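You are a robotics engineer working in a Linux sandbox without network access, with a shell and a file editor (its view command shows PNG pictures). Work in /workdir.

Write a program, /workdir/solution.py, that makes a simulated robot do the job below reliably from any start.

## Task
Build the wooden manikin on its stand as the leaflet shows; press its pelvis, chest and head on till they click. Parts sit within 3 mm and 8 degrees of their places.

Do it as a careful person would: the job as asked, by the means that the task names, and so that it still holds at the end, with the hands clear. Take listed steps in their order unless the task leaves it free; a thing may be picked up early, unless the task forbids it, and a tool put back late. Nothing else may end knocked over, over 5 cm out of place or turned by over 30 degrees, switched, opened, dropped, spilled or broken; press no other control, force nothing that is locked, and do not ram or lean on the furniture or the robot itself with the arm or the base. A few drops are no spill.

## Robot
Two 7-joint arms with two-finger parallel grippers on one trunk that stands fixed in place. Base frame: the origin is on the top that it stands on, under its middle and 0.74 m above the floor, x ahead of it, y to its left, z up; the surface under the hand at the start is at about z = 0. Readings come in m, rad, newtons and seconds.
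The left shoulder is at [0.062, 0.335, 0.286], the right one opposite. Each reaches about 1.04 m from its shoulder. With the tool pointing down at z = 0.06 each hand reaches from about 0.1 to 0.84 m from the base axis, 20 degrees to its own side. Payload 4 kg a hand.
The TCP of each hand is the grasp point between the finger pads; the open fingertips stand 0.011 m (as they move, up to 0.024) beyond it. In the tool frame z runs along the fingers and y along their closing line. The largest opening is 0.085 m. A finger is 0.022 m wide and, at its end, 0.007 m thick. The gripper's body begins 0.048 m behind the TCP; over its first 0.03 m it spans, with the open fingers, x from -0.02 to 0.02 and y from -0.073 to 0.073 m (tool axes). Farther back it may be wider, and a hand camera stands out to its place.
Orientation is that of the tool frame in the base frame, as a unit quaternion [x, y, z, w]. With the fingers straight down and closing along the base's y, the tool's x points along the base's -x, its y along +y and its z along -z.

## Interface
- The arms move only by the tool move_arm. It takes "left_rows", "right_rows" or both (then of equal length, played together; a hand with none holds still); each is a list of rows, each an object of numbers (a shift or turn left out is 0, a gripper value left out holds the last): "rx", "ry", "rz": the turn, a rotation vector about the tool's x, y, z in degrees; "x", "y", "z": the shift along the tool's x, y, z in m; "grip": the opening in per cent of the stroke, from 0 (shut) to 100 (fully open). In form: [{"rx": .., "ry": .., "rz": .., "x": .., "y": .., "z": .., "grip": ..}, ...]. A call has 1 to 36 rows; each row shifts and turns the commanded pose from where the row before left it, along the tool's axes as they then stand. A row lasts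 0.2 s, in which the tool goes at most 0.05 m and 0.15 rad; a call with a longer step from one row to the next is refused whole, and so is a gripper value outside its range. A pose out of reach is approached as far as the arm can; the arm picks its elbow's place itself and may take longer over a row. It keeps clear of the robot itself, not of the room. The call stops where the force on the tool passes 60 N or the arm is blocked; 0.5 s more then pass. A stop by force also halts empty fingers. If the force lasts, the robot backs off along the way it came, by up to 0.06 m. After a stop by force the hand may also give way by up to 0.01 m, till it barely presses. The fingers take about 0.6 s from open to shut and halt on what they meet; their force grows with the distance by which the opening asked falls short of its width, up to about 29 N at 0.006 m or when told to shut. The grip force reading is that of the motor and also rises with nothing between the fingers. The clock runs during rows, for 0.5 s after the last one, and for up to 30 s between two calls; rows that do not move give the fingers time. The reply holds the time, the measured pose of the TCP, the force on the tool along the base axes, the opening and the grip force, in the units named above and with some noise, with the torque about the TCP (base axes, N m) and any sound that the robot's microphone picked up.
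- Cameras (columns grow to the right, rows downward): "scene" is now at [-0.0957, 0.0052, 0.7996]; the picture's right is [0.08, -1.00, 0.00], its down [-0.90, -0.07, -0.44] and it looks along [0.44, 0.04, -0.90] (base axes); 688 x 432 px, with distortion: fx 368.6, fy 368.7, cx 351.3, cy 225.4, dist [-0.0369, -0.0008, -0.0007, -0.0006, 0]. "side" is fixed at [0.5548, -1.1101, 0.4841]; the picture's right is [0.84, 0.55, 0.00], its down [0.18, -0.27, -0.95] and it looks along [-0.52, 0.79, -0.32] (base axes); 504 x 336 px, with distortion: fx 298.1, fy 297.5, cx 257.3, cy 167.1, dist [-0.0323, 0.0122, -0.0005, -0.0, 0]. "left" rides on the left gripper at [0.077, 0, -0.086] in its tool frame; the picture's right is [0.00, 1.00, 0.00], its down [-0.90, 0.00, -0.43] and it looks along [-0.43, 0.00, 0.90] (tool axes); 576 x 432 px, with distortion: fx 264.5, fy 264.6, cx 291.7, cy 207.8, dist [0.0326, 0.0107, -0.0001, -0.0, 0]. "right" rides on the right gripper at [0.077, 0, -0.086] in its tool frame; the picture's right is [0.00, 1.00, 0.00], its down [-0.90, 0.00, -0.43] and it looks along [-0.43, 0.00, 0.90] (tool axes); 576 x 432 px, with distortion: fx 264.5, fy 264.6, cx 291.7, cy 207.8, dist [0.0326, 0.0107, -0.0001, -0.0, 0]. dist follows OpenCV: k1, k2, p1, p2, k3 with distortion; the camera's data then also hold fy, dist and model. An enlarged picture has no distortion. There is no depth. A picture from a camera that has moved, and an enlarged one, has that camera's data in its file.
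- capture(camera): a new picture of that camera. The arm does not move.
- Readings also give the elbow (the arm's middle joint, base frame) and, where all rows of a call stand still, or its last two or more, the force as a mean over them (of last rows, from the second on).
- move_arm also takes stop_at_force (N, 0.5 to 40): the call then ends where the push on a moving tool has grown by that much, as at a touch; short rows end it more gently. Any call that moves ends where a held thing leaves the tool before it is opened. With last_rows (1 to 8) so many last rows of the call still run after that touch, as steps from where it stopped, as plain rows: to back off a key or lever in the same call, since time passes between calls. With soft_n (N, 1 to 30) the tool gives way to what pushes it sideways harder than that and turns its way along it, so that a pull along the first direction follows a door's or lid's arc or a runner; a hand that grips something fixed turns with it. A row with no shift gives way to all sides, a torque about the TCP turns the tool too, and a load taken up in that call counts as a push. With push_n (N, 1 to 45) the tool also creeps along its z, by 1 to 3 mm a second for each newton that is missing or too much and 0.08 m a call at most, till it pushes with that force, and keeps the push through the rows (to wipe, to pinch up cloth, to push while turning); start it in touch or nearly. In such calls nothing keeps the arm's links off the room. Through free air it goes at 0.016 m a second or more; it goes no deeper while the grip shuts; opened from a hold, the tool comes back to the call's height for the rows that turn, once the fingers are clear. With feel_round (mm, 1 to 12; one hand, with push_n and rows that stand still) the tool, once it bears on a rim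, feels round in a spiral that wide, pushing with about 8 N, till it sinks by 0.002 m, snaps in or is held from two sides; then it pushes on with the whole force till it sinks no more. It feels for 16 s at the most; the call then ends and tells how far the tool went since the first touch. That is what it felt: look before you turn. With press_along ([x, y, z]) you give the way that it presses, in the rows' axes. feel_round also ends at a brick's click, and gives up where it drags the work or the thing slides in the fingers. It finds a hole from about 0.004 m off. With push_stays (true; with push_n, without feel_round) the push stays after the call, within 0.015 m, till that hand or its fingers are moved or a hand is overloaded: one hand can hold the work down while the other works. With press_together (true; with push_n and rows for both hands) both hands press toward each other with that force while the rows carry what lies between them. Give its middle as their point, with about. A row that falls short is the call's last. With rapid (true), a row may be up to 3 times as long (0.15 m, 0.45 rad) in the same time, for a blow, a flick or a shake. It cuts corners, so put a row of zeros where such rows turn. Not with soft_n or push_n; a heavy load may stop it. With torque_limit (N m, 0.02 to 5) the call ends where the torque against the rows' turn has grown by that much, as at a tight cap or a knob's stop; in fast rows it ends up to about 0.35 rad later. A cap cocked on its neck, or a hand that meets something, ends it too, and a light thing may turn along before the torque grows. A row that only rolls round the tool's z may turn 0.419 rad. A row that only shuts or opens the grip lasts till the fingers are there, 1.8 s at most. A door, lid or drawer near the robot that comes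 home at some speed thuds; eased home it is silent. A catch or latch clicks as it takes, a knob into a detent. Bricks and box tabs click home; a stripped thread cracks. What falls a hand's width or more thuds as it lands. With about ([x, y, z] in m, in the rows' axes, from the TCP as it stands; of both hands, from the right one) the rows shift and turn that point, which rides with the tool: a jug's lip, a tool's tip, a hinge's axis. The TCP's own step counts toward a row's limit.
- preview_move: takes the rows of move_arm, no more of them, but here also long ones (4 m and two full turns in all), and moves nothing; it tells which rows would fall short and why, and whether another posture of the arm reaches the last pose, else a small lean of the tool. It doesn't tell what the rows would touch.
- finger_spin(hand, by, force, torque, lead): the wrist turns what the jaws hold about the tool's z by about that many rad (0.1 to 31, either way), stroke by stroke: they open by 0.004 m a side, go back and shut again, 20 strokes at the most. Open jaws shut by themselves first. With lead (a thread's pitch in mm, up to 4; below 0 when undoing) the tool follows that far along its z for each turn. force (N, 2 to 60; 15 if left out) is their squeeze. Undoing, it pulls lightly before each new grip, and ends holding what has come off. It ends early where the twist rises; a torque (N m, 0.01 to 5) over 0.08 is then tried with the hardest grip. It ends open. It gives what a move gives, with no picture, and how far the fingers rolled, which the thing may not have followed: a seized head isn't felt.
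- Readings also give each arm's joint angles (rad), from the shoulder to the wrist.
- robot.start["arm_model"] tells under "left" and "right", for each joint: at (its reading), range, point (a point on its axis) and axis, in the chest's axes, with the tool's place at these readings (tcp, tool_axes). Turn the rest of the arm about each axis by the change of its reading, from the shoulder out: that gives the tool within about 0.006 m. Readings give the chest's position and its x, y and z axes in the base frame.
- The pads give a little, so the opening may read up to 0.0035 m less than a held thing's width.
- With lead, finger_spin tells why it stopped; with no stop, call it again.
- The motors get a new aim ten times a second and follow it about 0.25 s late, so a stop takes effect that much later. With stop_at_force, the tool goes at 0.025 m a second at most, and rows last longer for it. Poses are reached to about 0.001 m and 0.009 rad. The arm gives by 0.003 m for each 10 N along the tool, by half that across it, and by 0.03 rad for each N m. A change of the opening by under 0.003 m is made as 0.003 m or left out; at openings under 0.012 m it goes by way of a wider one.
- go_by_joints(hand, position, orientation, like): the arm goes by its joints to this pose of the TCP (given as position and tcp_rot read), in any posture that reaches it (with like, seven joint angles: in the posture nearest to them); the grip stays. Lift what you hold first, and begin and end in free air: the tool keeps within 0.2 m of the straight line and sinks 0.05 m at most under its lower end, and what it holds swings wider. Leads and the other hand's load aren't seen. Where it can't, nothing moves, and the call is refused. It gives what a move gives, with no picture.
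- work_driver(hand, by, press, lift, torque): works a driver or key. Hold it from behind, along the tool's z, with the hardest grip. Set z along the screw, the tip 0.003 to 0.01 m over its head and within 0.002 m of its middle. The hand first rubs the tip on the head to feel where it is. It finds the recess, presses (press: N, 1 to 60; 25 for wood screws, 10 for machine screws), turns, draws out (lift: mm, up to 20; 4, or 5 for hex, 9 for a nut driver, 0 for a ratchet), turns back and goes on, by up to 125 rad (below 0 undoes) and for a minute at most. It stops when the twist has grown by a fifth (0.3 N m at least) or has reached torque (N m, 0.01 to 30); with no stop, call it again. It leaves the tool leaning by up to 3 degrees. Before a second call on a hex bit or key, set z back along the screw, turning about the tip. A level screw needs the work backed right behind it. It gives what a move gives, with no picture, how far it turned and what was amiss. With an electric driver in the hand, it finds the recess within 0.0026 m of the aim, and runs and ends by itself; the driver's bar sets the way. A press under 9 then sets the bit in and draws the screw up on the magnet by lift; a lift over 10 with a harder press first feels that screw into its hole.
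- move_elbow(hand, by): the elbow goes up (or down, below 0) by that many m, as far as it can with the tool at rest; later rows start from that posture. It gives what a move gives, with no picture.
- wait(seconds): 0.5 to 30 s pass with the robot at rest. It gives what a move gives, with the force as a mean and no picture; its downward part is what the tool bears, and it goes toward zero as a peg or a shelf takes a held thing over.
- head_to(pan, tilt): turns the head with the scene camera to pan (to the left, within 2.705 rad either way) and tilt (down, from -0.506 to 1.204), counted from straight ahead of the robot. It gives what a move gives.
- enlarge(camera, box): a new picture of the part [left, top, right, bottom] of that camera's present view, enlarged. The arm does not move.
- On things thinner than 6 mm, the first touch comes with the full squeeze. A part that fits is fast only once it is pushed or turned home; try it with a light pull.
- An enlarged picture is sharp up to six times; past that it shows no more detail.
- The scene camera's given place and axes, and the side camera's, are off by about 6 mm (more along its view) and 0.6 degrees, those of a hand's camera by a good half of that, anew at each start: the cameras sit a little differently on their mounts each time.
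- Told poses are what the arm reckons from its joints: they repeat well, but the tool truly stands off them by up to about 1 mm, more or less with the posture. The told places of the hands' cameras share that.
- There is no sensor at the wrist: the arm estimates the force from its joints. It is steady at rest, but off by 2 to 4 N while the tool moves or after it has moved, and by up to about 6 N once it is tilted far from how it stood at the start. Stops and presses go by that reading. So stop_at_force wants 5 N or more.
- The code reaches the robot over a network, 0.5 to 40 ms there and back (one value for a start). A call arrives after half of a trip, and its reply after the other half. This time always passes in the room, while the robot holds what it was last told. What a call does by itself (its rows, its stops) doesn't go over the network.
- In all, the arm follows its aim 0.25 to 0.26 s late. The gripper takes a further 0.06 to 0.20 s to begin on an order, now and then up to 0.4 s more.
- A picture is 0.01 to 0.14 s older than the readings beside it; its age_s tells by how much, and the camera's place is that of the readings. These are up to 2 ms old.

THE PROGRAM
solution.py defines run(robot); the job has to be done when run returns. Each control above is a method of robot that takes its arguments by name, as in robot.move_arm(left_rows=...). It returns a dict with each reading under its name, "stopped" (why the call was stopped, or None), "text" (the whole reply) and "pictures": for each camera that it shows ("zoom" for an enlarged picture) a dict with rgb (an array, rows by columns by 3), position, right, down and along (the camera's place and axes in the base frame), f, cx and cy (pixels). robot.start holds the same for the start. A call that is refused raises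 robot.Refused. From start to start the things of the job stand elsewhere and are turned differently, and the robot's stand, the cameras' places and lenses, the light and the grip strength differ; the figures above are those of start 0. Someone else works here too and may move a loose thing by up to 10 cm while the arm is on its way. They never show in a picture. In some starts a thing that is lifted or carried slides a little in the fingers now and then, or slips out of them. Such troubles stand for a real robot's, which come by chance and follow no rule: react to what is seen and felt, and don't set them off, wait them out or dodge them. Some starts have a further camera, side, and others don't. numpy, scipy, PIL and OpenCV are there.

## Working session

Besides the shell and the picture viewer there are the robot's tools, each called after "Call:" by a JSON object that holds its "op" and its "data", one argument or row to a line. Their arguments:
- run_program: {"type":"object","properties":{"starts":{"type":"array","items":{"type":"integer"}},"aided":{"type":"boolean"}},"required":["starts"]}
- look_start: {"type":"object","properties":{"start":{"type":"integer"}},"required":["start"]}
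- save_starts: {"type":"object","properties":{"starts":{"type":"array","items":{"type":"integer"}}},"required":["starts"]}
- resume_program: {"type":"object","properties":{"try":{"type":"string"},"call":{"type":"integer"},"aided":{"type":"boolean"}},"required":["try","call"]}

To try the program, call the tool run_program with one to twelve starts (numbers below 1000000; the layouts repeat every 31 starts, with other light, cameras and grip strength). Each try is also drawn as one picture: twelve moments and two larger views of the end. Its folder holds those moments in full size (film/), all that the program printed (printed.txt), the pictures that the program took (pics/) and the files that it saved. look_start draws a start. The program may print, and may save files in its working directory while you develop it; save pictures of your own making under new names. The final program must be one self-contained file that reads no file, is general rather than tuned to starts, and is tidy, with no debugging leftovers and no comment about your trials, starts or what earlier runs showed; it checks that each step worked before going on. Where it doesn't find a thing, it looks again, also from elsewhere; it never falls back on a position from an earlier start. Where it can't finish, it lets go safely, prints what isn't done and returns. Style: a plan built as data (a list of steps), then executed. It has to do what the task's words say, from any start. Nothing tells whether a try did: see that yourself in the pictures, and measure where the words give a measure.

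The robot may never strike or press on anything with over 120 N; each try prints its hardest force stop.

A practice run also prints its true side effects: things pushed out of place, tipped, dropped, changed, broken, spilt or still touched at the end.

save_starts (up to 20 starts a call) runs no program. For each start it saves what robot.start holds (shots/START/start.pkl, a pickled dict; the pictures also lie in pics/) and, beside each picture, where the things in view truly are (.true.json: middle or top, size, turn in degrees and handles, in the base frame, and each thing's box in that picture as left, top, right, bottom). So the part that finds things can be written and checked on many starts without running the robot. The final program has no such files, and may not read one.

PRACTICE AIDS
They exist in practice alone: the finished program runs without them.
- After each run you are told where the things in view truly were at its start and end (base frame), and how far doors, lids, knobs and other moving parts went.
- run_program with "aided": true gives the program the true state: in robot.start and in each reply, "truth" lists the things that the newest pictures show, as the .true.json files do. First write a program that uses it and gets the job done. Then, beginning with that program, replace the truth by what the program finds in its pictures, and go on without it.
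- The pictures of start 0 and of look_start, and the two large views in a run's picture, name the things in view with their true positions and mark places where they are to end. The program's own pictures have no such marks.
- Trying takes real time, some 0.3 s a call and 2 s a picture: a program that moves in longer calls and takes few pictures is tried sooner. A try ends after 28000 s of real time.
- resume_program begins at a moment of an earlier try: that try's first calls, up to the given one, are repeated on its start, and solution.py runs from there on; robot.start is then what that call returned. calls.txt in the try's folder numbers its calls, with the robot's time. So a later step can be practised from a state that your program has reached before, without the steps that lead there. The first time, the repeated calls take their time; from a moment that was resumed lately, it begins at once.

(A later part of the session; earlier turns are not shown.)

```bash
cd /workdir; cat dev/e_arm.py
```

```text
from d_survey import *


# ---------------------------------------------------------------- arms

class Trouble(Exception):
    """A step did not go as it should."""


class NoWay(Trouble):
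    """A move cannot be made, and nothing has been met."""


class Chain:
    """Kinematics of one arm, from the model that the robot gives."""

    def __init__(self, model, chest):
        self.low, self.high = np.array(model["range"]).T
        points, axes = apply(chest, model["point"]), unit(model["axis"]) @ chest[:3, :3].T
        self.points, self.axes = np.zeros((7, 3)), np.zeros((7, 3))
        undo = np.eye(4)
        for i, reading in enumerate(model["at"]):
            self.points[i], self.axes[i] = place(undo, points[i]), undo[:3, :3] @ axes[i]
            back = rot(axes[i], -reading)
            undo = undo @ frame(back, points[i] - back @ points[i])
        tool = frame(Rotation.from_matrix(np.array(model["tool_axes"]).T).as_matrix(), model["tcp"])
        self.tool = undo @ chest @ tool
        self.shoulder = np.r_[self.points[0, :2], self.points[1, 2]]
        self.upper, self.fore, self.wrist = np.diff(np.r_[self.points[[1, 3, 5], 2], self.tool[2, 3]])
        self.signs = np.sign(self.axes[:, 1] + self.axes[:, 2])

    def forward(self, q):
        """Tool poses, joint points and joint axes for a batch of postures."""
        pose = np.broadcast_to(np.eye(4), q.shape[:-1] + (4, 4))
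        points, axes = [], []
        for i in range(7):
            points.append(place(pose, self.points[i]))
            axes.append(pose[..., :3, :3] @ self.axes[i])
            turn = rot(self.axes[i], q[..., i])
            pose = pose @ frame(turn, self.points[i] - turn @ self.points[i])
        return pose @ self.tool, np.stack(points, -2), np.stack(axes, -2)

    def postures(self, tools, swivels):
        """Closed-form postures (poses, choices, 7) for the given elbow swivels; NaN where out of reach."""
        def split(m, sign):
            return (np.arctan2(sign * m[..., 1, 2], sign * m[..., 0, 2]), sign * np.arccos(np.clip(m[..., 2, 2], -1, 1)),
                    np.arctan2(sign * m[..., 2, 1], -sign * m[..., 2, 0]))
        reach = tools[:, :3, 3] - self.wrist * tools[:, :3, 2] - self.shoulder
        cosine = (norm(reach) ** 2 - self.upper ** 2 - self.fore ** 2) / (2 * self.upper * self.fore)
        elbow = np.where(np.abs(cosine) < 1, np.arccos(np.clip(cosine, -1, 1)), np.nan)
        lean = angle_between(reach, EZ) - np.arctan2(self.fore * np.sin(elbow), self.upper + self.fore * np.cos(elbow))
        upright = rot(EZ, np.arctan2(reach[:, 1], reach[:, 0])) @ rot(EY, lean)
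        upper = rot(unit(reach)[:, None], swivels) @ upright[:, None]
        wrist = np.swapaxes(upper @ rot(EY, elbow)[:, None], -1, -2) @ (tools[:, None, :3, :3] @ self.tool[:3, :3].T)
        elbow = np.broadcast_to(elbow[:, None], upper.shape[:2])
        found = [np.stack(split(upper, a) + (elbow,) + split(wrist, b), -1) for a in (1, -1) for b in (1, -1)]
        return np.concatenate(found, 1) * self.signs

    def solve(self, tools, q, rounds=3):
        """The postures next to q that reach the poses, and by how much they miss them."""
        for i in range(rounds + 1):
            now, points, axes = self.forward(q)
            spin = np.cross(now[..., :3, :3], tools[..., :3, :3], axis=-2).sum(-1) / 2
            miss = np.concatenate([tools[..., :3, 3] - now[..., :3, 3], 0.3 * spin], -1)
            if i == rounds:
                return q, norm(miss)
            rate = np.concatenate([np.cross(axes, now[..., None, :3, 3] - points), 0.3 * axes], -1)
            square = np.swapaxes(rate, -1, -2) @ rate + 1e-4 * np.eye(6)
            q = q + np.clip((rate @ np.linalg.solve(square, miss[..., None]))[..., 0], -0.4, 0.4)

    def slack(self, q):
        """How far the postures are from the nearest joint limit."""
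        return np.nan_to_num(np.minimum(q - self.low, self.high - q).min(-1), nan=-1)


class Obstacles:
    """What a moving arm must keep off: boxes (pose, half sizes), spheres and points."""

    def __init__(self, boxes, balls=np.zeros((0, 4)), points=np.zeros((0, 3))):
        self.boxes, self.balls, self.tree = boxes, balls, cKDTree(points, balanced_tree=False, compact_nodes=False)

    def plus(self, boxes=(), balls=np.zeros((0, 4))):
        more = copy(self)
        more.boxes, more.balls = self.boxes + list(boxes), np.concatenate([self.balls, balls])
        return more

    def gap(self, centres, radii, enough=0.03):
        """The least free distance round each set of spheres, counted up to what is enough."""
        flat = centres.reshape(-1, 3)
        radii = np.broadcast_to(radii, centres.shape[:-1]).ravel()
        near = np.empty(len(flat))
        for group, largest in ((radii <= 0.012, 0.012), (radii > 0.012, 0.06)):
            near[group] = self.tree.query(flat[group], eps=0.02, distance_upper_bound=largest + enough)[0]
        bound = radii.max() + enough
        low, high = flat.min(0) - bound, flat.max(0) + bound
        for pose, half in self.boxes:
            if (np.abs(pose[:3, 3] - (low + high) / 2) < np.abs(pose[:3, :3]) @ half + (high - low) / 2).all():
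                x, y, z = np.abs(pose[:3, :3].T @ (flat - pose[:3, 3]).T) - half[:, None]
                outside = np.sqrt(np.maximum(x, 0) ** 2 + np.maximum(y, 0) ** 2 + np.maximum(z, 0) ** 2)
                near = np.minimum(near, outside + np.minimum(np.maximum(np.maximum(x, y), z), 0))
        close = self.balls[((self.balls[:, :3] + self.balls[:, 3:] > low) & (self.balls[:, :3] - self.balls[:, 3:] < high)).all(1)]
        if len(close):
            near = np.minimum(near, (cdist(close[:, :3], flat) - close[:, 3:]).min(0))
        return np.minimum((near - radii).reshape(centres.shape[:-1]).min(-1), enough)

    def gap_at(self, tools, balls, enough=0.03):
        return self.gap(apply(tools, balls[..., :3]), balls[..., 3], enough)


class Link:
    """Calls the robot and keeps its latest readings."""

    def __init__(self, robot):
        self.robot, self.state = robot, dict(robot.start)
        self.clicks = 0

    def call(self, control, **arguments):
        try:
            reply = getattr(self.robot, control)(**arguments)
        except self.robot.Refused as refusal:
            raise NoWay(f"{control} was refused: {refusal}") from None
        self.state.update(reply)
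        self.clicks += any(sound in str(reply.get("heard")) for sound in ("snap", "click"))
        return reply


class Camera:
    """One of the robot's cameras."""

    def __init__(self, link, name):
        self.link, self.name, self.lens = link, name, link.robot.start["pictures"][name]
        self.size = np.array(self.lens["rgb"].shape[1::-1])
        self.tint = np.zeros(2)

    def box_round(self, pose, points, margin=8):
        """The part of the raw picture in which the points show, or None."""
        local = apply(inverse(pose), points)
        rays = local[:, :2] / np.maximum(local[:, 2:], 0.01)
        squares = np.minimum(np.sum(rays ** 2, 1, keepdims=True), 2)
        bend = np.ravel(self.lens.get("dist", (0, 0)))
        pixels = rays * (1 + bend[0] * squares + bend[1] * squares ** 2) * self.lens["f"] + (self.lens["cx"], self.lens["cy"])
        middle, half = (pixels.max(0) + pixels.min(0)) / 2, np.maximum(np.ptp(pixels, axis=0) / 2 + margin, self.size / 12)
        low, high = np.maximum(middle - half, 0), np.minimum(middle + half, self.size)
        return np.r_[low, high] if (high - low > 24).all() else None

    def halves(self):
        """The left and right part of the picture above the fingers."""
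        return np.array([(0, 0, 0.53, 0.57), (0.47, 0, 1, 0.57)]) * np.tile(self.size, 2)

    def enlarge(self, box):
        return self.link.call("enlarge", camera=self.name, box=[int(edge) for edge in box])["pictures"]["zoom"]


TOLD_MOUNT = frame(rot(EY, -np.arcsin(0.43)) @ rot(EZ, np.pi / 2), (0.077, 0, -0.086))
SWIVELS = np.arange(-60, 61, 15) * DEG
JOINT_WEIGHTS = np.array([1.0, 1.0, 0.8, 0.8, 0.5, 0.6, 0.35])
HOME = np.array([-1.2, -0.05, 0, 1.6, 0, 1.4, np.pi / 2])
READY = np.array([0.3, 0.3, 0, 1.7, 0, 1.1, np.pi / 2])
FULL_GAP = 0.085
HAND_BODY = np.array([ball for ball in hand_balls(FULL_GAP) if ball[3] > 0.012])
HAND_BULK = np.r_[HAND_BODY, [(0, 0, 0.005, 0.025), (0, 0, -0.04, 0.03)],
                  [(0, side * y, z, radius) for side in (1, -1) for y, z, radius in ((0.036, 0, 0.026), (0.045, -0.045, 0.034))]]


class Arm:
    """One arm with its gripper and camera."""

    def __init__(self, link, hand, rng):
        start = link.robot.start
        self.link, self.hand, self.rng = link, hand, rng
        self.chain = Chain(start["arm_model"][hand], frame(np.array(start["chest axes"]).T, start["chest position"]))
        self.camera, self.mount = Camera(link, hand), TOLD_MOUNT
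        self.column = np.array([(*self.chain.shoulder[:2], z, 0.05 if z < 0.2 else 0.06) for z in np.linspace(0, self.chain.shoulder[2], 12)])
        self.aim = self.pose        # the pose last asked for
        self.load = None            # the part in the fingers, posed in the tool's axes
        self.trail = []             # the poses that lead back to the free air
        self.stops = []             # the postures that it has come through

    def reading(self, name):
        return np.array(self.link.state[f"{self.hand}_{name}"])

    @property
    def pose(self):
        return frame(Rotation.from_quat(self.reading("tcp_rot")).as_matrix(), self.reading("position"))

    @property
    def joints(self):
        return self.reading("joint angles")

    @property
    def gap(self):
        return float(self.reading("finger_gap"))

    @property
    def force(self):
        return self.reading("contact_force")

    @property
    def carried(self):
        return Body(self.load.kind, self.pose @ self.load.pose)

    @property
    def holding(self):
        return self.load is not None and self.gap > 0.002

    def exact_pose(self):
        """The tool's pose by the camera's told place: a little off, but without noise, so good for small differences."""
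        return told_pose(self.link.call("capture", camera=self.hand)["pictures"][self.hand]) @ inverse(TOLD_MOUNT)

    # Where the arm's links are, and which postures serve.

    def tool_balls(self):
        balls = hand_balls(self.gap)
        return balls if self.load is None else np.concatenate([balls, carried_balls(self.load.kind, self.load.pose)])

    def link_balls(self, points):
        share = np.linspace(0, 1, 7)[:, None]
        return np.concatenate([points[..., None, a, :] * (1 - share) + points[..., None, a + 2, :] * share for a in (1, 3)], -2)

    def balls(self, joints=None, fine=False):
        """Spheres that cover the arm, as it stands or in another posture."""
        tool, points, _ = self.chain.forward(self.joints if joints is None else joints)
        hand, links = hand_balls(self.gap) if fine else HAND_BULK, self.link_balls(points)
        return np.concatenate([np.c_[apply(self.pose if joints is None else tool, hand[:, :3]), hand[:, 3]],
                               np.c_[links, np.full(len(links), 0.058)], self.column])

    def clearance(self, postures, obstacles, balls):
        tools, points, _ = self.chain.forward(postures)
        hand, links = apply(tools, balls[:, :3]), self.link_balls(points)
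        few = np.r_[np.flatnonzero(balls[:, 3] > 0.012), np.arange(0, len(balls), 6)]
        own = (norm(hand[:, few, None] - links[:, None, :7]) - balls[few, 3:] - 0.065).min((1, 2))
        return np.minimum.reduce([obstacles.gap(hand, balls[:, 3]), obstacles.gap(links[:, 4:], 0.06), own])

    def within_reach(self, tools):
        stretch = norm(place(tools, -self.chain.wrist * EZ) - self.chain.shoulder)
        return (stretch > 0.27) & (stretch < 0.73)

    def strain(self, postures):
        """How awkward the postures are."""
        return (0.4 * np.abs(postures[..., 2]) + 0.15 * np.abs(postures[..., 4]) + 4 * np.maximum(postures[..., 0] - 1.6, 0)
                + 3 * np.maximum(0.35 - self.chain.slack(postures), 0) + 3 * np.maximum(0.6 - postures[..., 3], 0))

    def rough_postures(self, tools, near, swivels=SWIVELS, slack=0.1):
        """For each pose its closed-form postures and what they cost from near; inf for those that don't serve."""
        postures = self.chain.postures(tools, swivels)
        cost = self.strain(postures) + 0.3 * norm((postures - near) * JOINT_WEIGHTS)
        serves = (self.chain.slack(postures) > slack) & (np.abs(postures[..., 2]) < 1.9) & (postures[..., 3] > 0.35)
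        return postures, np.where(serves, cost, np.inf)

    def posture_for(self, tools, obstacles, margin, slack):
        """The best posture for the first pose from which the arm also reaches the others, or None."""
        postures, cost = (found[0] for found in self.rough_postures(tools[:1], READY, slack=slack))
        for index in np.argsort(cost)[:4]:
            if np.isfinite(cost[index]):
                first = self.chain.solve(tools[0], postures[index])[0]
                solved, miss = self.chain.solve(tools, np.tile(first, (len(tools), 1)), 5)
                if miss.max() < 0.001 and self.chain.slack(solved).min() > 0.7 * slack and solved[:, 3].min() > 0.3:
                    if self.clearance(solved, obstacles, HAND_BODY).min() > margin:
                        return first
        return None

    # Moves through free air.

    def route(self, goal, obstacles, direct=True):
        """Postures that lead to the goal, from a road map whose edges are checked as they are needed."""
        balls, ends = self.tool_balls(), np.array([self.joints, goal])
        room = self.clearance(ends, obstacles, balls)

        def clear(postures):
            needed = (room - 0.003 + 0.06 * cdist(postures * JOINT_WEIGHTS, ends * JOINT_WEIGHTS)).min(1)
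            return self.clearance(postures, obstacles, balls) > np.minimum(needed, 0.02)

        def passable(a, b):
            postures = np.linspace(a, b, int(np.abs(a - b) @ JOINT_WEIGHTS / 0.025) + 3)
            return all(clear(postures[first::3]).all() for first in range(3))

        if direct and passable(*ends):
            return [goal]
        for scatter in (0.15, 0.3, 0.5, 0.8):
            share = np.clip(self.rng.uniform(-0.2, 1.2, (200, 1)), 0, 1)
            nodes = ends[0] + share * (ends[1] - ends[0]) + self.rng.normal(0, scatter, (200, 7))
            nodes = np.concatenate([np.reshape(self.stops[-12:] * direct, (-1, 7)), nodes])
            nodes = np.concatenate([ends, nodes[(self.chain.slack(nodes) > 0.06) & (nodes[:, 1] > -0.55) & (np.abs(nodes[:, 5]) < 1.85) & clear(nodes)]])
            places = np.c_[nodes * JOINT_WEIGHTS, 4 * self.chain.forward(nodes)[0][:, :3, 3]]
            lengths, checked = cdist(places, places) + 0.2, {(0, 1): False}
            while len(checked) < 70:
                before = dijkstra(lengths, indices=0, return_predecessors=True)[1]
                path = [1]
                while path[0] > 0:
                    path.insert(0, before[path[0]])
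                if path[0] < 0:
                    break
                for a, b in zip(path, path[1:]):
                    if (a, b) not in checked:
                        checked[a, b] = passable(nodes[a], nodes[b])
                    if not checked[a, b]:
                        lengths[a, b] = lengths[b, a] = 0
                        break
                else:
                    return list(nodes[path[1:]])
        raise NoWay(f"the {self.hand} arm has no free way")

    def jump(self, tool, posture):
        reply = self.link.call("go_by_joints", hand=self.hand, position=tool[:3, 3].tolist(),
                               orientation=Rotation.from_matrix(tool[:3, :3]).as_quat().tolist(), like=posture.tolist())
        self.aim = tool
        if reply["stopped"] or norm(self.pose[:3, 3] - tool[:3, 3]) > 0.01:
            self.aim = self.pose
            raise Trouble(f"the {self.hand} arm was stopped on its way: {reply['stopped']}")

    def swing(self, start, goal, tool=None):
        """Goes along the straight line in the joints, in pieces that stay near a straight line in the room and that the robot accepts."""
        if np.abs(self.joints - start).max() > 0.5:
            raise NoWay(f"the {self.hand} arm has taken another posture")
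        tools = self.chain.forward(np.linspace(start, goal, 21))[0]
        path = tools[:, :3, 3]
        if norm(path - np.linspace(path[0], path[-1], 21)).max() < 0.12 and path[:, 2].min() > path[[0, -1], 2].min() - 0.03:
            try:
                return self.jump(tools[-1] if tool is None else tool, goal)
            except NoWay:
                if np.abs(goal - start).max() < 0.2:
                    raise
        self.swing(start, (start + goal) / 2)
        self.swing((start + goal) / 2, goal, tool)

    def travel(self, goal, obstacles, tool=None):
        """Goes to a posture through free air; where the robot refuses a leg of the way, it tries another way."""
        if np.abs(goal - self.joints).max() < 0.15 and tool is None:
            return
        for tries in range(5):
            stops = [self.joints] + self.route(goal, obstacles, direct=tries == 0)
            try:
                for i in range(1, len(stops)):
                    self.stops.append(stops[i - 1])
                    self.swing(stops[i - 1], stops[i], tool if i == len(stops) - 1 else None)
                return
            except NoWay:
                higher = raised(self.aim, 0.04)
                if obstacles.gap_at(higher, self.tool_balls()) > 0.02:
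                    self.slide(higher, tolerance=0.05)
        raise NoWay(f"the {self.hand} arm finds no way")

    def visit(self, tools, costs, obstacles):
        """Goes to the cheapest of the poses that can be reached, and tells whether there was one."""
        balls, failures = self.tool_balls(), 0
        postures, strain = self.rough_postures(tools, self.joints)
        costs = costs[:, None] + strain
        order = np.argsort(costs, axis=None)[:min(np.isfinite(costs).sum(), 4000)]
        for first in range(0, len(order), 200):
            which, choice = np.unravel_index(order[first:first + 200], costs.shape)
            free = self.clearance(postures[which, choice], obstacles, HAND_BULK) > 0.02
            for i, j in zip(which[free], choice[free]):
                if np.isfinite(costs[i, j]):
                    posture, miss = self.chain.solve(tools[i], postures[i, j])
                    if miss < 0.001 and self.chain.slack(posture) > 0.07 and self.clearance(posture[None], obstacles, balls)[0] > 0.02:
                        try:
                            self.travel(posture, obstacles, tools[i])
                            return True
                        except NoWay:
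                            failures += 1
                            costs[norm((postures - posture) * JOINT_WEIGHTS) < 1.0] = np.inf
                            if failures == 3:
                                return False
        return False

    # Straight moves and the fingers.

    def glide(self, *goals, step=0.012, rest=0, **options):
        """Goes along straight lines through the goals, and gives the reply."""
        rows = []
        for goal in goals:
            for pose in line_of(self.aim, goal, step, 4 * DEG):
                change, self.aim = inverse(self.aim) @ pose, pose
                values = np.r_[change[:3, 3], rot_vector(change[:3, :3]) / DEG]
                rows.append(dict(zip(("x", "y", "z", "rx", "ry", "rz"), values.tolist())))
        rows += [{"x": 0.0}] * rest
        for first in range(0, len(rows), 36):
            reply = self.link.call("move_arm", **{f"{self.hand}_rows": rows[first:first + 36]}, **options)
            if reply["stopped"]:
                self.aim = self.pose
                break
        return reply

    def slide(self, *goals, tolerance=0.003, **options):
        """A glide that must meet nothing."""
        for way in (goals, goals[-1:]):
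            reply = self.glide(*way, **options)
            if not reply["stopped"] and norm(self.pose[:3, 3] - goals[-1][:3, 3]) < 0.003:
                return
            self.aim = self.pose
            if reply["stopped"] or norm(self.force) > 12:
                raise Trouble(f"the {self.hand} hand was stopped: {reply['stopped']}")
        if norm(self.pose[:3, 3] - goals[-1][:3, 3]) > tolerance:
            raise Trouble(f"the {self.hand} hand falls short of its goal")

    def push(self, force, **options):
        """Bears on what the hand touches with so many newtons."""
        self.glide(rest=10, push_n=force, **options)
        self.aim = self.pose

    def grip(self, gap):
        share = float(np.clip(100 * gap / FULL_GAP, 0, 100))
        self.link.call("move_arm", **{f"{self.hand}_rows": [{"grip": share}, {"x": 0.0}]})

    def enter(self, *goals, **options):
        """A slide out of the free air, which can be retraced."""
        for goal in goals:
            self.trail.append(self.aim)
            self.slide(goal, **options)

    def withdraw(self, legs=None):
        """Retraces the trail, or so many legs of it."""
        for _ in range(legs or len(self.trail)):
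            self.slide(self.trail[-1], tolerance=0.03)
            self.trail.pop()
```

```bash
cd /workdir; cat dev/f_room.py dev/d_survey.py; cat tmp/st.py tmp/ed.py tmp/L.sh tmp/s1.py
```

```text
from e_arm import *


# ---------------------------------------------------------------- the room

def box_between(low, high):
    return shift((np.array(low) + high) / 2), (np.array(high) - low) / 2


def viewpoints(arm, eyes, target, rolls, aside=0.0):
    """Tool poses that put the camera at the eyes, with the target in the part of the picture that the fingers leave free."""
    along = unit(target - eyes)
    right = unit(np.cross(along, EZ) - 0.001 * EY)
    axes = np.stack([right, np.cross(along, right), along], -1) @ rot(EZ, rolls) @ rot(EX, -17 * DEG) @ rot(EY, aside)
    return frame(axes, eyes) @ inverse(arm.mount)


def direction(azimuth, elevation):
    return np.stack(np.broadcast_arrays(np.cos(azimuth) * np.cos(elevation), np.sin(azimuth) * np.cos(elevation), np.sin(elevation)), -1)


TABLE = box_between((-1, -2, -0.5), (2, 2, 0))
MAST_FOOT = box_between((-0.1, -0.047, 0), (0.072, 0.047, 0.11))
MAST = np.r_[np.c_[np.linspace((-0.01, 0, 0.1), (-0.12, 0, 0.8), 24), np.full(24, 0.036)], [(-0.12, 0, 0.82, 0.13)]]


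class Room:
    """The robot, what it knows of its surroundings, and how it looks at them."""

    def __init__(self, robot):
        self.link, self.rng = Link(robot), np.random.default_rng(0)
        self.arms = [Arm(self.link, hand, self.rng) for hand in HANDS]
        self.stand = None
        self.loose, self.built = [], []     # the parts that lie about, and those that sit in their places
        self.clutter = np.zeros((0, 3))     # points of other things on the table
        self.boards = []
        self.furniture = [box_between((0.68, -2, 0), (2, 2, 2)), box_between((0.4, -2, 0), (1, 2, 0.28))]
        self.unseen = [box_between((-0.05, -2, 0), (1, 2, 0.18))]

    def other(self, arm):
        return self.arms[arm is self.arms[0]]

    def ground(self):
        return Obstacles([TABLE] + self.boards, points=self.disc())

    def floor(self, points):
        """The height of the table, a board or the stand's disc under or just beside each point."""
        height = STAND_HEIGHT * (norm((points - self.stand.pose[:3, 3])[..., :2]) < STAND_RADIUS + 0.002)
        for pose, half in self.boards:
            height = np.maximum(height, BOARD_HEIGHT * (np.abs(apply(inverse(pose), points))[..., :2] < half[:2] + 0.002).all(-1))
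        return height

    def things(self, arm, without=(), extra=(), parked=False):
        """Everything but the ground that an arm must keep off, with the other arm as it stands or parked."""
        bodies = [body for body in self.loose + self.built + list(extra) if body not in without]
        if self.other(arm).load is not None and not parked:
            bodies.append(self.other(arm).carried)
        points = [self.clutter] + [body.skin for body in bodies]
        if self.stand is not None:
            points.append(self.stand.skin[self.stand.skin[:, 2] > STAND_HEIGHT + 0.001])
        balls = np.concatenate([MAST, arm.column, self.other(arm).balls(HOME if parked else None)])
        return Obstacles([MAST_FOOT] + self.furniture + self.unseen, balls, np.concatenate(points))

    def disc(self):
        return self.stand.skin[self.stand.skin[:, 2] < STAND_HEIGHT + 0.001]

    def airspace(self, arm, parked=False):
        """The bounds for long moves, which also keep out of the layer in which a part may have come to stand unseen."""
        return self.things(arm, parked=parked).plus([box_between((-0.05, -2, -1), (2, 2, 0.075))])

    def look(self, arm, points=None, box=None):
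        """An enlarged view of the points from where the hand is, or None if they are out of sight."""
        box = arm.camera.box_round(arm.pose @ arm.mount, points) if box is None else box
        if box is None:
            return None
        picture = arm.camera.enlarge(box)
        screens = np.concatenate([MAST] + [each.balls(fine=True) for each in self.arms])
        return View(picture, arm.pose @ arm.mount, arm.camera.tint, screens)

    def peer(self, arm, eye, target, scatter=0.04, rolls=(0, np.pi), aside=0.0):
        """Brings the hand's camera near the eye, looking at the target; tells whether that could be done."""
        moves = self.rng.normal(0, 1, (150, 3)) * np.linspace(0, 2 * scatter, 150)[:, None]
        turns = self.rng.normal(0, 1, 150) * np.linspace(0, 0.5, 150)
        tools = viewpoints(arm, eye + moves, target, self.rng.choice(rolls, 150) + turns, aside)
        return arm.visit(tools, norm(moves) / scatter + 2 * np.abs(turns), self.airspace(arm))

    def watch(self, arm, points, taken, keep_off=np.zeros((0, 4))):
        """A view of the points from the side, across the directions that are taken already; None if there is none to be had."""
        target, count = points.mean(0), 2500
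        nearest = 0.13 + 1.1 * norm(points - target).max()
        azimuth, elevation, distance = self.rng.uniform((-np.pi, 8 * DEG, nearest), (np.pi, 50 * DEG, nearest + 0.22), (count, 3)).T
        eyes = target + distance[:, None] * direction(azimuth, elevation)
        tools = viewpoints(arm, eyes, target, self.rng.uniform(-np.pi, np.pi, count), self.rng.uniform(-25, 25, count) * DEG)
        costs = 8 * distance + 2 * np.abs(elevation - 22 * DEG)
        for view in taken:
            alike = np.cos(azimuth - np.arctan2(*(view.pose[:2, 3] - target[:2])[::-1])) ** 2
            costs += 3 * alike + 2 * alike ** 4
        obstacles = self.airspace(arm).plus(balls=keep_off)
        free = np.flatnonzero(arm.within_reach(tools))
        free = free[obstacles.gap_at(tools[free], HAND_BULK) > 0.02] if len(free) else free
        screens = np.concatenate([MAST, arm.column, self.other(arm).balls(fine=True)])
        few = points[::1 + len(points) // 40]
        costs[free] += [6 * hidden(eyes[i], few, screens).mean() for i in free]
        return self.look(arm, points) if len(free) and arm.visit(tools[free], costs[free], obstacles) else None

    def park(self, arm):
        arm.travel(HOME, self.airspace(arm))

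    def make_way(self, arm):
        """Parks the other arm, so that this one can withdraw."""
        try:
            self.park(self.other(arm))
        except NoWay:
            if Obstacles([], self.other(arm).balls()).gap_at(np.array(arm.trail), HAND_BULK).min() < 0.005:
                raise

    # Getting ready.

    def raise_hands(self):
        for arm in self.arms:
            high = frame(arm.pose[:3, :3], np.maximum(arm.pose[:3, 3], (-1, -1, 0.36)))
            if norm(high[:3, 3] - arm.pose[:3, 3]) > 0.005:
                arm.slide(high, step=0.03)

    def find_stand(self):
        """Looks over the table from several places till the stand's white soles show."""
        grid = Grid((-0.05, -1, 0), (0.7, 1.1, 0), 0.004)
        for x, y in ((0.2, 0.25), (0.2, -0.1), (0.25, 0.6), (0.35, 0.1), (0.35, 0.45), (0.25, -0.45)):
            arm = self.arms[y < 0]
            self.park(self.other(arm))
            if not self.peer(arm, np.array([x, y, 0.55]), np.array([0.27, y, 0])):
                continue
            for spot in dark_discs(self.look(arm, box=np.r_[0, 0, arm.camera.size]), grid):
                guess = shift((*spot, STAND_HEIGHT))
                view = self.look(arm, apply(guess, STAND.pieces[0]))
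                pose = view and match_marks(view, guess, np.arange(0, 180, 5) * DEG)
                if pose is not None:
                    self.stand = Body(STAND, frame(rot(EZ, np.arctan2(pose[1, 0], pose[0, 0])), (*pose[:2, 3], STAND_HEIGHT)))
                    x, y = pose[:2, 3]
                    self.furniture = [box_between((x + 0.47, -2, 0), (2, 2, 2)), box_between((-1, y + 0.97, 0), (2, 2, 2)),
                                      box_between((-0.05, -2, 0), (1, y - 0.47, 0.16)),
                                      box_between((0.42, -2, 0), (1, y - 0.47, 0.28))]
                    self.unseen = [box_between((0, y - 0.5, 0), (1, y + 0.5, 0.09)),
                                   box_between((x + 0.21, y - 0.35, 0), (1, y + 0.35, 0.28))]
                    return
        raise Trouble("the stand is not to be seen")

    def calibrate(self, arm):
        """Finds how the hand's camera sits on its mount, from views of the stand's soles."""
        self.park(self.other(arm))
        target = place(self.stand.pose, SOLE_MARKS.mean((0, 1)))
        toward = np.arctan2(*(arm.chain.shoulder - target)[1::-1])
        far = norm((arm.chain.shoulder - target)[:2]) > 0.65
        sightings, tints = [], []
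        for distance, azimuth, elevation, roll, aside in CALIBRATION:
            eye = target + distance * direction(toward + azimuth * DEG / (1 + far), (elevation - 12 * far) * DEG)
            if not self.peer(arm, eye, target, 0.03, [roll * DEG], aside * DEG):
                continue
            view = self.look(arm, apply(self.stand.pose, STAND.pieces[0] * 1.15))
            pose = view and match_marks(view, self.stand.pose, [0])
            if pose is not None:
                sightings.append((arm.pose, inverse(view.pose) @ pose))
                ring = apply(pose, STAND.pieces[0][:40] * (1.2, 1.2, 1))
                tints.append([sample(hue, view.project(ring[view.shows(ring)])[None])[0] for hue in view.hues])
        if len(sightings) < 4:
            raise Trouble(f"the {arm.hand} camera does not see the stand well enough")
        arm.camera.tint = arm.camera.tint + np.median(np.concatenate(tints, 1), 1)
        tools, seen = np.array(sightings).swapaxes(0, 1)
        marks = SOLE_MARKS[:, ::12].reshape(-1, 3)
        wanted = apply(seen, marks)

        def misfit(x):
            stand = nudged(self.stand.pose, np.r_[x[6:9], 0, 0, x[9]])
            local = apply(inverse(tools @ nudged(arm.mount, x[:6])) @ stand, marks)
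            across = local[..., :2] * wanted[..., 2:] / local[..., 2:] - wanted[..., :2]
            middle = across.mean(1, keepdims=True)
            return np.r_[middle.ravel() / 0.0005, (across - middle).ravel() / 0.0002, x[:6] / spread(5, 0.6), x[8] / 0.001]

        x = least_squares(misfit, np.zeros(10), x_scale=0.001, loss="soft_l1").x
        arm.mount, self.stand.pose = nudged(arm.mount, x[:6]), nudged(self.stand.pose, np.r_[x[6:8], 0, 0, 0, x[9]])

    def overview(self, scatter):
        """Views of the whole table round the stand, from near and far."""
        views = []
        y = self.stand.pose[1, 3]
        for ahead, left in OVERVIEW + self.rng.normal(0, scatter, (len(OVERVIEW), 2)):
            arm = self.arms[bool(y + left < 0)]
            self.park(self.other(arm))
            if self.peer(arm, np.array([ahead, y + left, 0.49 + 2 * scatter]), np.array([0.25, y + 0.9 * left, 0])):
                views += [self.look(arm, box=box) for box in arm.camera.halves()]
        return views

    def survey(self, wanted):
        """Finds the parts that lie about, and what stands round them; while some are missing, it looks again from elsewhere."""
        y, views = self.stand.pose[1, 3], []
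        for scatter, more in ((0, 0), (0.05, 0.12)):
            views += self.overview(scatter)
            grid = Grid((0.04 - more, y - 0.47 - more), (0.52 + more / 2, y + 0.42), 0.002)
            self.loose, wood = find_parts(views, grid, wanted, self.built)
            if len(self.loose) == len(wanted):
                break
        self.boards, pegs = find_boards(views, grid, self.loose + self.built)
        self.clutter = np.concatenate([wood[(wood[:, 1] < y + 0.38) & (wood[:, 0] > 0.03)], pegs])
        leaflet = find_leaflet(views, self.stand)
        self.unseen = [self.unseen[-1] if leaflet is None else leaflet]


# Distance, azimuth from the arm's side, elevation, roll, and how far aside the picture shows the stand.
CALIBRATION = ((0.38, 0, 70, 0, 0), (0.25, -40, 60, 0, 25), (0.36, -50, 50, 60, -25), (0.25, 0, 45, 90, 0),
               (0.37, 0, 45, 0, 25), (0.25, 45, 55, -60, -25), (0.36, 50, 55, -90, 10), (0.27, 10, 75, -20, -10))
OVERVIEW = ((0.12, -0.34), (0.4, -0.34), (0.4, -0.12), (0.12, -0.12), (0.12, 0.12), (0.4, 0.12), (0.4, 0.34), (0.12, 0.34))
from c_vision import *


# ---------------------------------------------------------------- finding the parts

def turn_onto(a, b):
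    """The least rotation that takes direction a to b."""
    across = np.cross(a, b)
    return rot(unit(across) if norm(across) > 1e-9 else unit(np.cross(a, EX + 0.1 * EY)), angle_between(a, b))


def layers(views, image_of, without=()):
    """For each view an image and its weight, which is nil where the robot or a known part is in the way."""
    weights = [view.open * (1 - cv2.dilate(view.silhouette(without), np.ones((5, 5), np.uint8))) for view in views]
    return [(view, cv2.merge([image_of(view) * weight, weight])) for view, weight in zip(views, weights)]


def blend(stack, grid, height):
    """The mean of such images on a level plane; it fades where fewer than three views show the place."""
    total = sum(view.flatten(image, grid, height) for view, image in stack)
    return total[..., 0] / np.maximum(total[..., 1], 2.4)


def find_boards(views, grid, parts):
    """The green peg boards as boxes, and points of their short pegs and their thick post."""
    green = blend(layers(views, lambda view: np.minimum(view.hues[1], 0.05), parts), grid, BOARD_HEIGHT) < -0.08
    green = cv2.morphologyEx(green.astype(np.uint8), cv2.MORPH_OPEN, np.ones((5, 5), np.uint8))
    boxes, inside = [], np.zeros(grid.shape, np.uint8)
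    for contour in cv2.findContours(green, cv2.RETR_EXTERNAL, cv2.CHAIN_APPROX_SIMPLE)[0]:
        middle, size, angle = cv2.minAreaRect(contour[:, 0, ::-1].astype(np.float32))
        if 0.01 < cv2.contourArea(contour) * grid.step ** 2 < 0.06:
            boxes.append((frame(rot(EZ, angle * DEG), (*grid.point(middle), 0)), np.r_[np.array(size) * grid.step / 2 + 0.001, BOARD_HEIGHT]))
            cv2.fillConvexPoly(inside, np.int32(cv2.boxPoints((middle, np.array(size) - 8, angle))[:, ::-1]), 1)
    brown = blend(layers(views, lambda view: np.minimum(view.hues[1] + 0.15, 0.25), parts), grid, BOARD_HEIGHT + 0.004)
    labels, count = ndimage.label((brown > 0.14) & (inside > 0))
    points = [np.zeros((0, 3))]
    for spots in (grid.point(np.argwhere(labels == i + 1)) for i in range(count)):
        top = 0.028 if 22 < len(spots) < 90 else 0.007
        points += [np.c_[spots, np.full(len(spots), BOARD_HEIGHT + height)] for height in np.arange(top, 0, -0.0035)]
    return boxes, np.concatenate(points)


def find_leaflet(views, stand):
    """The leaflet behind the stand as a leaning box, by its bright lower edge; None if that doesn't show."""
    grid = Grid(stand.pose[:3, 3] + (0.13, -0.4, 0), stand.pose[:3, 3] + (0.37, 0.4, 0), 0.002)
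    rises = []
    for view in views:
        light, known = view.flatten(view.light, grid, 0), view.flatten(view.open, grid, 0) > 0.99
        known = known[4:] & known[:-4]
        rises.append([np.clip(light[4:] - light[:-4], -0.3, 0.3) * known, known])
    rise, count = np.sum(rises, 0)
    rise, best = np.float32(rise / np.maximum(count, 1)), (0.07, None)
    for yaw in np.arange(-14, 14.1, 0.5) * DEG:
        span = np.arange(-100, 101)
        line = np.zeros((53, 201), np.float32)
        line[np.round(26 - span * np.tan(yaw)).astype(int), span + 100] = 1 / 201
        scores = cv2.matchTemplate(rise, line, cv2.TM_CCORR)
        if scores.max() > best[0]:
            foot = grid.point(np.array(np.unravel_index(scores.argmax(), scores.shape)) + (28, 100))
            best = scores.max(), frame(rot(EZ, yaw) @ rot(EY, 19.5 * DEG), (*foot, 0))
    return None if best[1] is None else (best[1] @ shift((0.1, 0, 0.137)), np.array([0.105, 0.23, 0.15]))


class Hull:
    """The cells over the table that look like wood in all views, the known parts left aside."""

    def __init__(self, views, grid, known):
        self.grid, stack = grid, layers(views, lambda view: view.wood, known)
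        self.value = np.stack([np.clip(100 * blend(stack, grid, (level + 0.5) * grid.step) - 75, -30, 10).astype(np.int8)
                               for level in range(52)], -1)

    def points(self, cells):
        return np.c_[self.grid.point(cells[:, :2]), (cells[:, 2] + 0.5) * self.grid.step]

    def lumps(self):
        """The cells of each connected lump that stands on something."""
        labels, _ = ndimage.label(self.value > 0)
        found = [np.argwhere(labels[box] == i + 1) + [side.start for side in box]
                 for i, box in enumerate(ndimage.find_objects(labels)) if box[2].start < 12]
        return sorted((cells for cells in found if len(cells) > 15), key=len, reverse=True)

    def guesses(self, cells, kinds):
        """Ways in which parts might lie within a lump, the best first."""
        low, high = cells.min(0) - (30, 30, 0), cells.max(0) + (31, 31, 0)
        block = np.full((*(high - low)[:2], 60), -30, np.int8)
        a, b = np.maximum(low[:2], 0), np.minimum(high[:2], self.grid.shape)
        block[a[0] - low[0]:b[0] - low[0], a[1] - low[1]:b[1] - low[1], :52] = self.value[a[0]:b[0], a[1]:b[1]]
        spots = np.unique(cells[:, :2], axis=0) - low[:2]
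        spots = spots[::1 + len(spots) // 2000]
        spots = np.concatenate([np.c_[spots, np.full(len(spots), lift)] for lift in (0, 4, 7)])
        strides = np.array(block.strides)
        starts = spots @ strides
        found = []
        for kind in kinds:
            if len(cells) * self.grid.step ** 3 < 0.4 * kind.volume:
                continue
            for down in kind.rests:
                lying = turn_onto(down, -EZ)
                heights = (kind.corners - kind.middle) @ lying[2]
                if np.ptp(heights) > (high[2] + 6) * self.grid.step:
                    continue
                yaws = np.arange(0, 360, 10) if down[2] > -0.999 else np.arange(0, 360 / (kind.turns or 360), 10)
                turns = rot(EZ, yaws * DEG) @ lying
                points = (kind.core - kind.middle) @ np.swapaxes(turns, 1, 2) - heights.min() * EZ
                shifts = np.floor(points / self.grid.step + (0.5, 0.5, 0)).astype(int) @ strides
                scores = np.array([block.take(starts + each[:, None], mode="clip").sum(0, np.int16) for each in shifts])
                best = scores.max(1)
                for _ in range(2):
                    i = best.argmax()
                    if best[i] > 0:
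                        spot = spots[scores[i].argmax()]
                        middle = np.r_[self.grid.point(spot[:2] + low[:2]), spot[2] * self.grid.step - heights.min()]
                        found.append((best[i], Body(kind, frame(turns[i], middle - turns[i] @ kind.middle))))
                    best[np.abs(wrap((yaws - yaws[i]) * DEG)) < 100 * DEG] = 0
        return sorted(found, key=lambda guess: -guess[0])


def slack_at_rest(body):
    """How far a part that lies about may be from a rough guess."""
    return spread(3, (1, 1, 15) if body.pose[2, 2] > 0.999 else 15)


def seeing(views, body):
    """The views that show most of a part."""
    points = apply(body.pose, body.kind.core[::4])
    shares = np.array([np.mean(view.shows(points) & ~hidden(view.pose[:3, 3], points, view.screens)) for view in views])
    return [views[i] for i in np.argsort(-shares)[:8] if shares[i] > 0.4]


def identify(views, guesses, others):
    """The best fit of several guesses at one part, or None if the pictures bear none of them out."""
    best = (0.55, None)
    for guess in guesses:
        result = fit(seeing(views, guess), [guess], [slack_at_rest(guess)], others, 0.004, 6)
        merit = result.support() + 0.03 * (guess.pose[2, 2] > 0.999)
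        if merit > best[0] and result.hits.sum() > 60:
            best = merit, result
    return best[1]


def find_parts(views, grid, wanted, known):
    """The parts of the wanted kinds that lie about, and points of whatever other wood is there."""
    found = []
    while True:
        hull, before = Hull(views, grid, known + found), len(found)
        lumps = hull.lumps()
        for cells in lumps:
            missing = [kind for kind in KINDS if wanted.count(kind) > sum(body.kind is kind for body in found)]
            guesses = hull.guesses(cells, missing)
            result = identify(views, [guess for score, guess in guesses[:8] if score > 0.6 * guesses[0][0]], known + found)
            if result is not None:
                found.append(result.bodies[0])
        if len(found) == before:
            return found, hull.points(np.concatenate([np.zeros((0, 3), int)] + lumps))
import sys,time; sys.path.insert(0,'/workdir/dev')
import numpy as np, full as F, dbg
from full import *
def ld(run,name): return dbg.load(vars(F),f'/workdir/runs/{run}/states/{name}.pkl')
def sub(path,a,b,n=1):
    s=open(path).read(); assert s.count(a)>=1,(path,a); assert n==0 or s.count(a)==n,(path,a,s.count(a)); open(path,'w').write(s.replace(a,b))
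def between(path,a,b,new):
    s=open(path).read(); assert s.count(a)==1,(a,s.count(a)); i=s.index(a); j=s.index(b,i+1) if b else len(s); open(path,'w').write(s[:i]+new+s[j:])
#!/bin/bash
awk -v a=$2 -v b=$3 '{c=substr($2,2)+0; if(c>=a && c<=b) print}' runs/$1/log.txt | grep -v "^.\{12\} *\(check_load\|choose\|let_go\|settle \|sight\|free_hands\|note\|bring\)" | cut -c1-${4:-200}
from st import *
np.set_printoptions(precision=2,suppress=True)
rng=np.random.default_rng(0)
def com(kind):
    lo,hi=kind.corners.min(0),kind.corners.max(0); p=rng.uniform(lo,hi,(200000,3)); ins=np.zeros(len(p),bool)
    for piece in kind.pieces:
        e=ConvexHull(piece).equations
        for k in range(0,len(p),20000): ins[k:k+20000]|=((p[k:k+20000]@e[:,:3].T+e[:,3]).max(1)<0)
    return p[ins].mean(0)
for kind in KINDS:
    c=com(kind); P=kind.corners-c
    D=unit(rng.normal(0,1,(600,3))); h=lambda D:(D@P.T).max(-1)
    D0=D.copy()
    for s in np.geomspace(0.06,0.004,150):
        T=unit(D[:,None]+s*rng.normal(0,1,(len(D),8,3))); H=h(T); j=H.argmin(1); b=H.min(1)<h(D); D[b]=T[np.arange(len(D)),j][b]
    if kind.turns==0: D=np.c_[0*D[:,0],np.hypot(D[:,0],D[:,1]),D[:,2]]
    cl=[]
    for d in D:
        for q in cl:
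            if d@q[0]>0.985: q[1]+=1; break
        else: cl.append([d,1])
    print(kind.name,c*1e3,[(d.round(2).tolist(),n,'%.1f'%(1e3*h(d)),'miss%.0f'%np.degrees(min(angle_between(d,r) for r in kind.rests))) for d,n in sorted(cl,key=lambda q:-q[1])[:8]])
    if kind is UPPER_ARM:
        for roll in range(0,181,10):
            T=np.array([rot(EX,roll*DEG)@rot(EY,p*DEG)@-EZ for p in np.arange(-30,30,0.5)]); H=h(T); print(roll,'%.2f'%(1e3*H.min()),end=' | ')
        print()
```

```bash
cd /workdir; for s in 11 13; do echo == $s; grep -n "PRINT\|CRASH\|NOVIEW\|SLID\|ALT\|REFUSED\|reopen\|Traceback" runs/020_start$s/log.txt | cut -c1-200; done; tmp/L.sh 020_start11 640 760 220 | head -70
```

```text
== 11
68:  181 c202    SLID shin [ 1.56  0.07 -0.49] [-0.34  1.31  0.03]
279:  463 c603     fit82 fit_load ALT4/27 head d[-0.2  0.1  2.6] r[ 0.8 18.7 -0.2] 40-4/79 a0.82 
337:  592 c711  PRINT Trouble at 'put on the right upper arm': the fingers did not close on the upper arm.
370:  816 c773  PRINT Trouble at 'put on the right upper arm': no hand can take the upper arm.
391:  995 c838  PRINT Trouble at 'put on the right upper arm': no hand can take the upper arm.
411: 1101 c871  PRINT Trouble at 'put on the right upper arm': no hand can take the upper arm.
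432: 1227 c904  PRINT Trouble at 'put on the right upper arm': no hand can take the upper arm.
454: 1362 c940  PRINT Trouble at 'put on the right upper arm': no hand can take the upper arm.
474: 1499 c975  PRINT Trouble at 'put on the right upper arm': no hand can take the upper arm.
477: 1509 c977  PRINT Not done: put on the right upper arm; put on the left forearm; put on the right forearm; look the figure over; take the hands away.
== 13
44:  175 c157     SLID foot [ 0.02  0.88 -0.36] [-0.53 -4.85 -2.08]
115:  273 c292      NOVIEW left
234:  441 c514    SLID waist [-1.61 -0.45  0.11] [-0.36  0.75  0.09]
331:  610 c709      NOVIEW right
333:  621 c710      NOVIEW right
335:  633 c711      NOVIEW right
337:  644 c712      NOVIEW right
347:  668 c731      NOVIEW right
349:  686 c738        > REFUSED go_by_joints go_by_joints was refused: it found no way there; nothing moved {'hand': '', 'position': array([ 0.1 , -0.05,  0.32]), 'orientation': array([ 0.77, -0.54,  
350:  687 c740        > REFUSED go_by_joints go_by_joints was refused: it found no way there; nothing moved {'hand': '', 'position': array([ 0.1 , -0.05,  0.32]), 'orientation': array([ 0.77, -0.54,  
351:  688 c743        > REFUSED go_by_joints go_by_joints was refused: it found no way there; nothing moved {'hand': '', 'position': array([ 0.1 , -0.05,  0.32]), 'orientation': array([ 0.77, -0.54,  
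352:  690 c746        > REFUSED go_by_joints go_by_joints was refused: it found no way there; nothing moved {'hand': '', 'position': array([ 0.1 , -0.05,  0.32]), 'orientation': array([ 0.77, -0.54,  
373:  784 c793  PRINT Trouble at 'put on the right upper arm': the fingers did not close on the upper arm.
398:  883 c844  PRINT Trouble at 'put on the right upper arm': the fingers did not close on the upper arm.
449: 1087 c950  PRINT Trouble at 'put on the right upper arm': the fingers did not close on the upper arm.
473: 1163 c997  PRINT Trouble at 'put on the right upper arm': the fingers did not close on the upper arm.
496: 1269 c1066 PRINT Trouble at 'put on the right upper arm': no upper arm is to be seen.
516: 1367 c1130 PRINT Trouble at 'put on the right upper arm': no upper arm is to be seen.
538: 1471 c1193 PRINT Trouble at 'put on the right upper arm': no upper arm is to be seen.
541: 1479 c1195 PRINT Not done: put on the right upper arm; put on the left forearm; put on the right forearm; look the figure over; take the hands away.
  507 c646     > move_arm right {'push_n': 12} None ['heard: snap'] pos [250.1  -9.7 334.8] F [ 0.3  0.4 11.8]
  507 c648  put put on the left upper arm
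  508 c648   pick G(right upper arm@[250.82 313.38   7.44] w16.1 gap30.1 cost1.7 z[ 0.01  0.07 -1.  ] rise16)
  513 c654    fit90 pick upper arm d[ 0.8 -0.9  0.8] r[-0.4  0.7 -0. ] 202-0/202,193-0/195 a0.99 
  514 c656      > move_arm right {'stop_at_force': 8} None [] pos [252.3 310.3  28.6] F [-0.8  1.3 -0.7]
  517 c660     fit91 fit_load upper arm d[ 0.2 -0.2 -1.3] r[-2.7 -0.3 -0.1] 103-0/103 a0.95 
  517 c660   seat right put on the left upper arm 
  520 c664      fit92 fit_load upper arm d[ 0.1  0.  -0.2] r[-0.3  0.4 -0.2] 36-0/36 a0.88 
  521 c665    thread right put on the left upper arm 
  526 c669      fit93 measure upper arm d[-0.1  0.1  0.3] r[-0.1  0.6  0.1] 0-0/0,36-0/37 a0.88 | chest d[-0.1  0.4 -0.2] r[-0.1  0.1  0.5] 126-0/138,12-2/17 a0.95 doubt 1.182
  531 c672      fit94 measure upper arm d[0.1 1.  0.5] r[0.8 2.  0.6] 0-0/0,132-0/141,37-0/37 a0.97 | chest d[0.  0.2 0.3] r[-0.2  0.1  0.4] 126-0/138,151-3/174,10-4/18 a0.96 doubt 0.395
  534 c676      fit95 measure upper arm d[0.1 1.1 0.4] r[0.8 2.9 0.7] 0-0/0,133-0/141,102-0/112,37-0/38 a0.98 | chest d[-0.1  0.2  0.2] r[-0.1 -0.   0.3] 127-0/139,151-4/175,147-2/157,12-3/18 a0.97 doubt 0.116
  537 c682     settled in 1 miss [ 0.03 -0.    0.48] rot [-0.08 -0.17 -0.03] exact [246.99 -81.97 274.69]
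  537 c683       > move_arm right {'stop_at_force': 6} None [] pos [247.  -81.  270.9] F [ 0.4  0.1 -1.8]
  538 c685     fit96 measure upper arm d[ 0.  -0.1 -0.7] r[0.1 1.2 0.1] 76-3/92,37-0/37 a0.93 | chest d[-0.1  0.1 -0.7] r[-0.   0.1 -0.1] 144-3/154,7-1/12 a0.94 doubt 0.408
  539 c686     height_left 5.5 exact [247.13 -81.92 270.31]
  539 c687       > move_arm right {'stop_at_force': 6} None [] pos [247.1 -80.9 265.8] F [ 0.1  0.  -0.9]
  540 c689     fit97 measure upper arm d[ 0.  -0.1 -0.4] r[-0.2  1.3  0. ] 68-2/80,39-1/41 a0.93 | chest d[-0.2  0.1 -0.7] r[0.2 0.1 0.1] 158-0/166,10-1/15 a0.96 doubt 0.332
  540 c690     height_left 0.7 exact [247.05 -81.91 265.52]
  544 c697   check_seat put on the left upper arm 
  544 c697    fit98 locate upper arm d[-0.2  0.1 -1.9] r[3.9 0.6 0.2] 188-1/189,83-0/83 a0.98 | chest d[-0.2  0.  -0.2] r[0.1 0.1 0.4] 158-0/166,120-4/132 a0.97 doubt 0.138
  544 c697  put put on the right upper arm
  574 c697   pick G(left upper arm@[ 146.09 -343.19   15.86] w62.3 gap67.3 cost10.1 z[-0.47 -0.04 -0.88] rise8)
  590 c707    fit99 pick upper arm d[ 1.2 -0.3  1. ] r[ 0.  -0.6  1. ] 234-0/239,133-1/145 a0.98 
  591 c709      > move_arm left {'stop_at_force': 8} None [] pos [ 155.3 -339.8   40.2] F [ 0.  -0.4 -0.2]
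  592 c711    !! Trouble the fingers did not close on the upper arm
  592 c711  PRINT Trouble at 'put on the right upper arm': the fingers did not close on the upper arm.
  592 c711  recover
  593 c712   review
  596 c715    fit100 locate foot d[-0.2  0.   0.1] r[ 0.2 -0.3 -0.3] 32-2/38 a0.83 | stand d[-0.3 -0.2  0.4] r[-0. -0. -0.] 2-2/14 a0.50 doubt 1.086
  596 c715    fit101 locate foot d[-0.1 -0.3 -0.1] r[ 0.5 -0.5 -0.1] 42-1/43 a0.87 | stand d[-0.4 -0.1  0.3] r[ 0. -0.  0.] 1-0/10 a0.54 doubt 1.101
  596 c715    fit102 locate shin d[-0.6 -0.3  0.1] r[ 0.4 -0.7  0.1] 65-3/68 a0.89 | foot d[-0.2 -0.1  0.2] r[ 0.  -0.1 -0.2] 32-2/38 a0.83 doubt 1.064
  596 c715    fit103 locate shin d[-0.3 -0.4 -0.1] r[ 0.3 -0.6  0. ] 60-1/61 a0.90 | foot d[-0.2 -0.1  0.1] r[ 0.1 -0.1 -0.1] 41-2/43 a0.85 doubt 1.044
  596 c715    fit104 locate thigh d[-0.6 -0.2  0.9] r[-0.  -0.6  0. ] 64-2/76 a0.90 | shin d[-0.4 -0.   0.1] r[ 0.  -0.1  0.1] 66-2/68 a0.90 doubt 1.238
  596 c715    fit105 locate thigh d[-1.1 -0.4 -0.2] r[ 0.4 -1.1  0. ] 85-2/87 a0.92 | shin d[ 0.  -0.3  0. ] r[-0.  -0.1 -0. ] 58-2/60 a0.89 doubt 1.197
  596 c715    fit106 locate pelvis d[-0.  -0.   0.4] r[ 0.1 -0.1 -0. ] 78-1/79 a0.92 | thigh d[-0.7 -0.4  0.3] r[-0.1 -0.3  0.1] 69-1/78 a0.91 | thigh d[-0.7 -0.2 -0.3] r[-0.1 -0.2  0. ] 87-3/90 a0.91 doubt 1.321
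  596 c715    fit107 locate waist d[-0.   0.   0.3] r[-0.  0.  0.] 22-0/27 a0.82 | pelvis d[-0.2 -0.2  0.4] r[ 0.1 -0.1 -0.1] 78-1/79 a0.92 doubt 1.006
  596 c715    fit108 locate chest d[-0.1  0.1  0.9] r[ 0.1 -0.1 -0.3] 91-1/222 a0.93 | pelvis d[-0.2 -0.3  0.4] r[ 0.1 -0.1 -0.1] 77-1/78 a0.92 doubt 1.035
  596 c715    fit109 locate head d[-0.1  0.2  0.6] r[-0.2 -0.2 -0. ] 26-0/26 a0.84 | chest d[-0.   0.1  0.7] r[ 0.1 -0.1 -0.3] 94-0/224 a0.94 doubt 1.056
  596 c715    fit110 locate upper arm d[0.1 0.1 1. ] r[-0.1 -1.2 -0.5] 115-8/138 a0.90 | chest d[-0.2  0.1  0.7] r[ 0.1 -0.1 -0.4] 90-1/220 a0.93 doubt 0.968
  596 c715   survey 
  628 c749   found 3 of 3 views 16 []
  628 c749  put put on the right upper arm
  709 c749   pick G(left forearm@[ 219.19 -330.41   52.9 ] w14.4 gap19.4 cost0.7 z[-0.15 -0.22 -0.96] rise8)
  722 c757    fit111 pick forearm d[ 0.2 -0.3  0.6] r[ 0.   0.2 -0.6] 79-3/82,72-15/88 a0.87 
  723 c759      > move_arm left {'stop_at_force': 8} None [] pos [ 220.1 -329.3   53.4] F [-0.9  0.   1.7]
```

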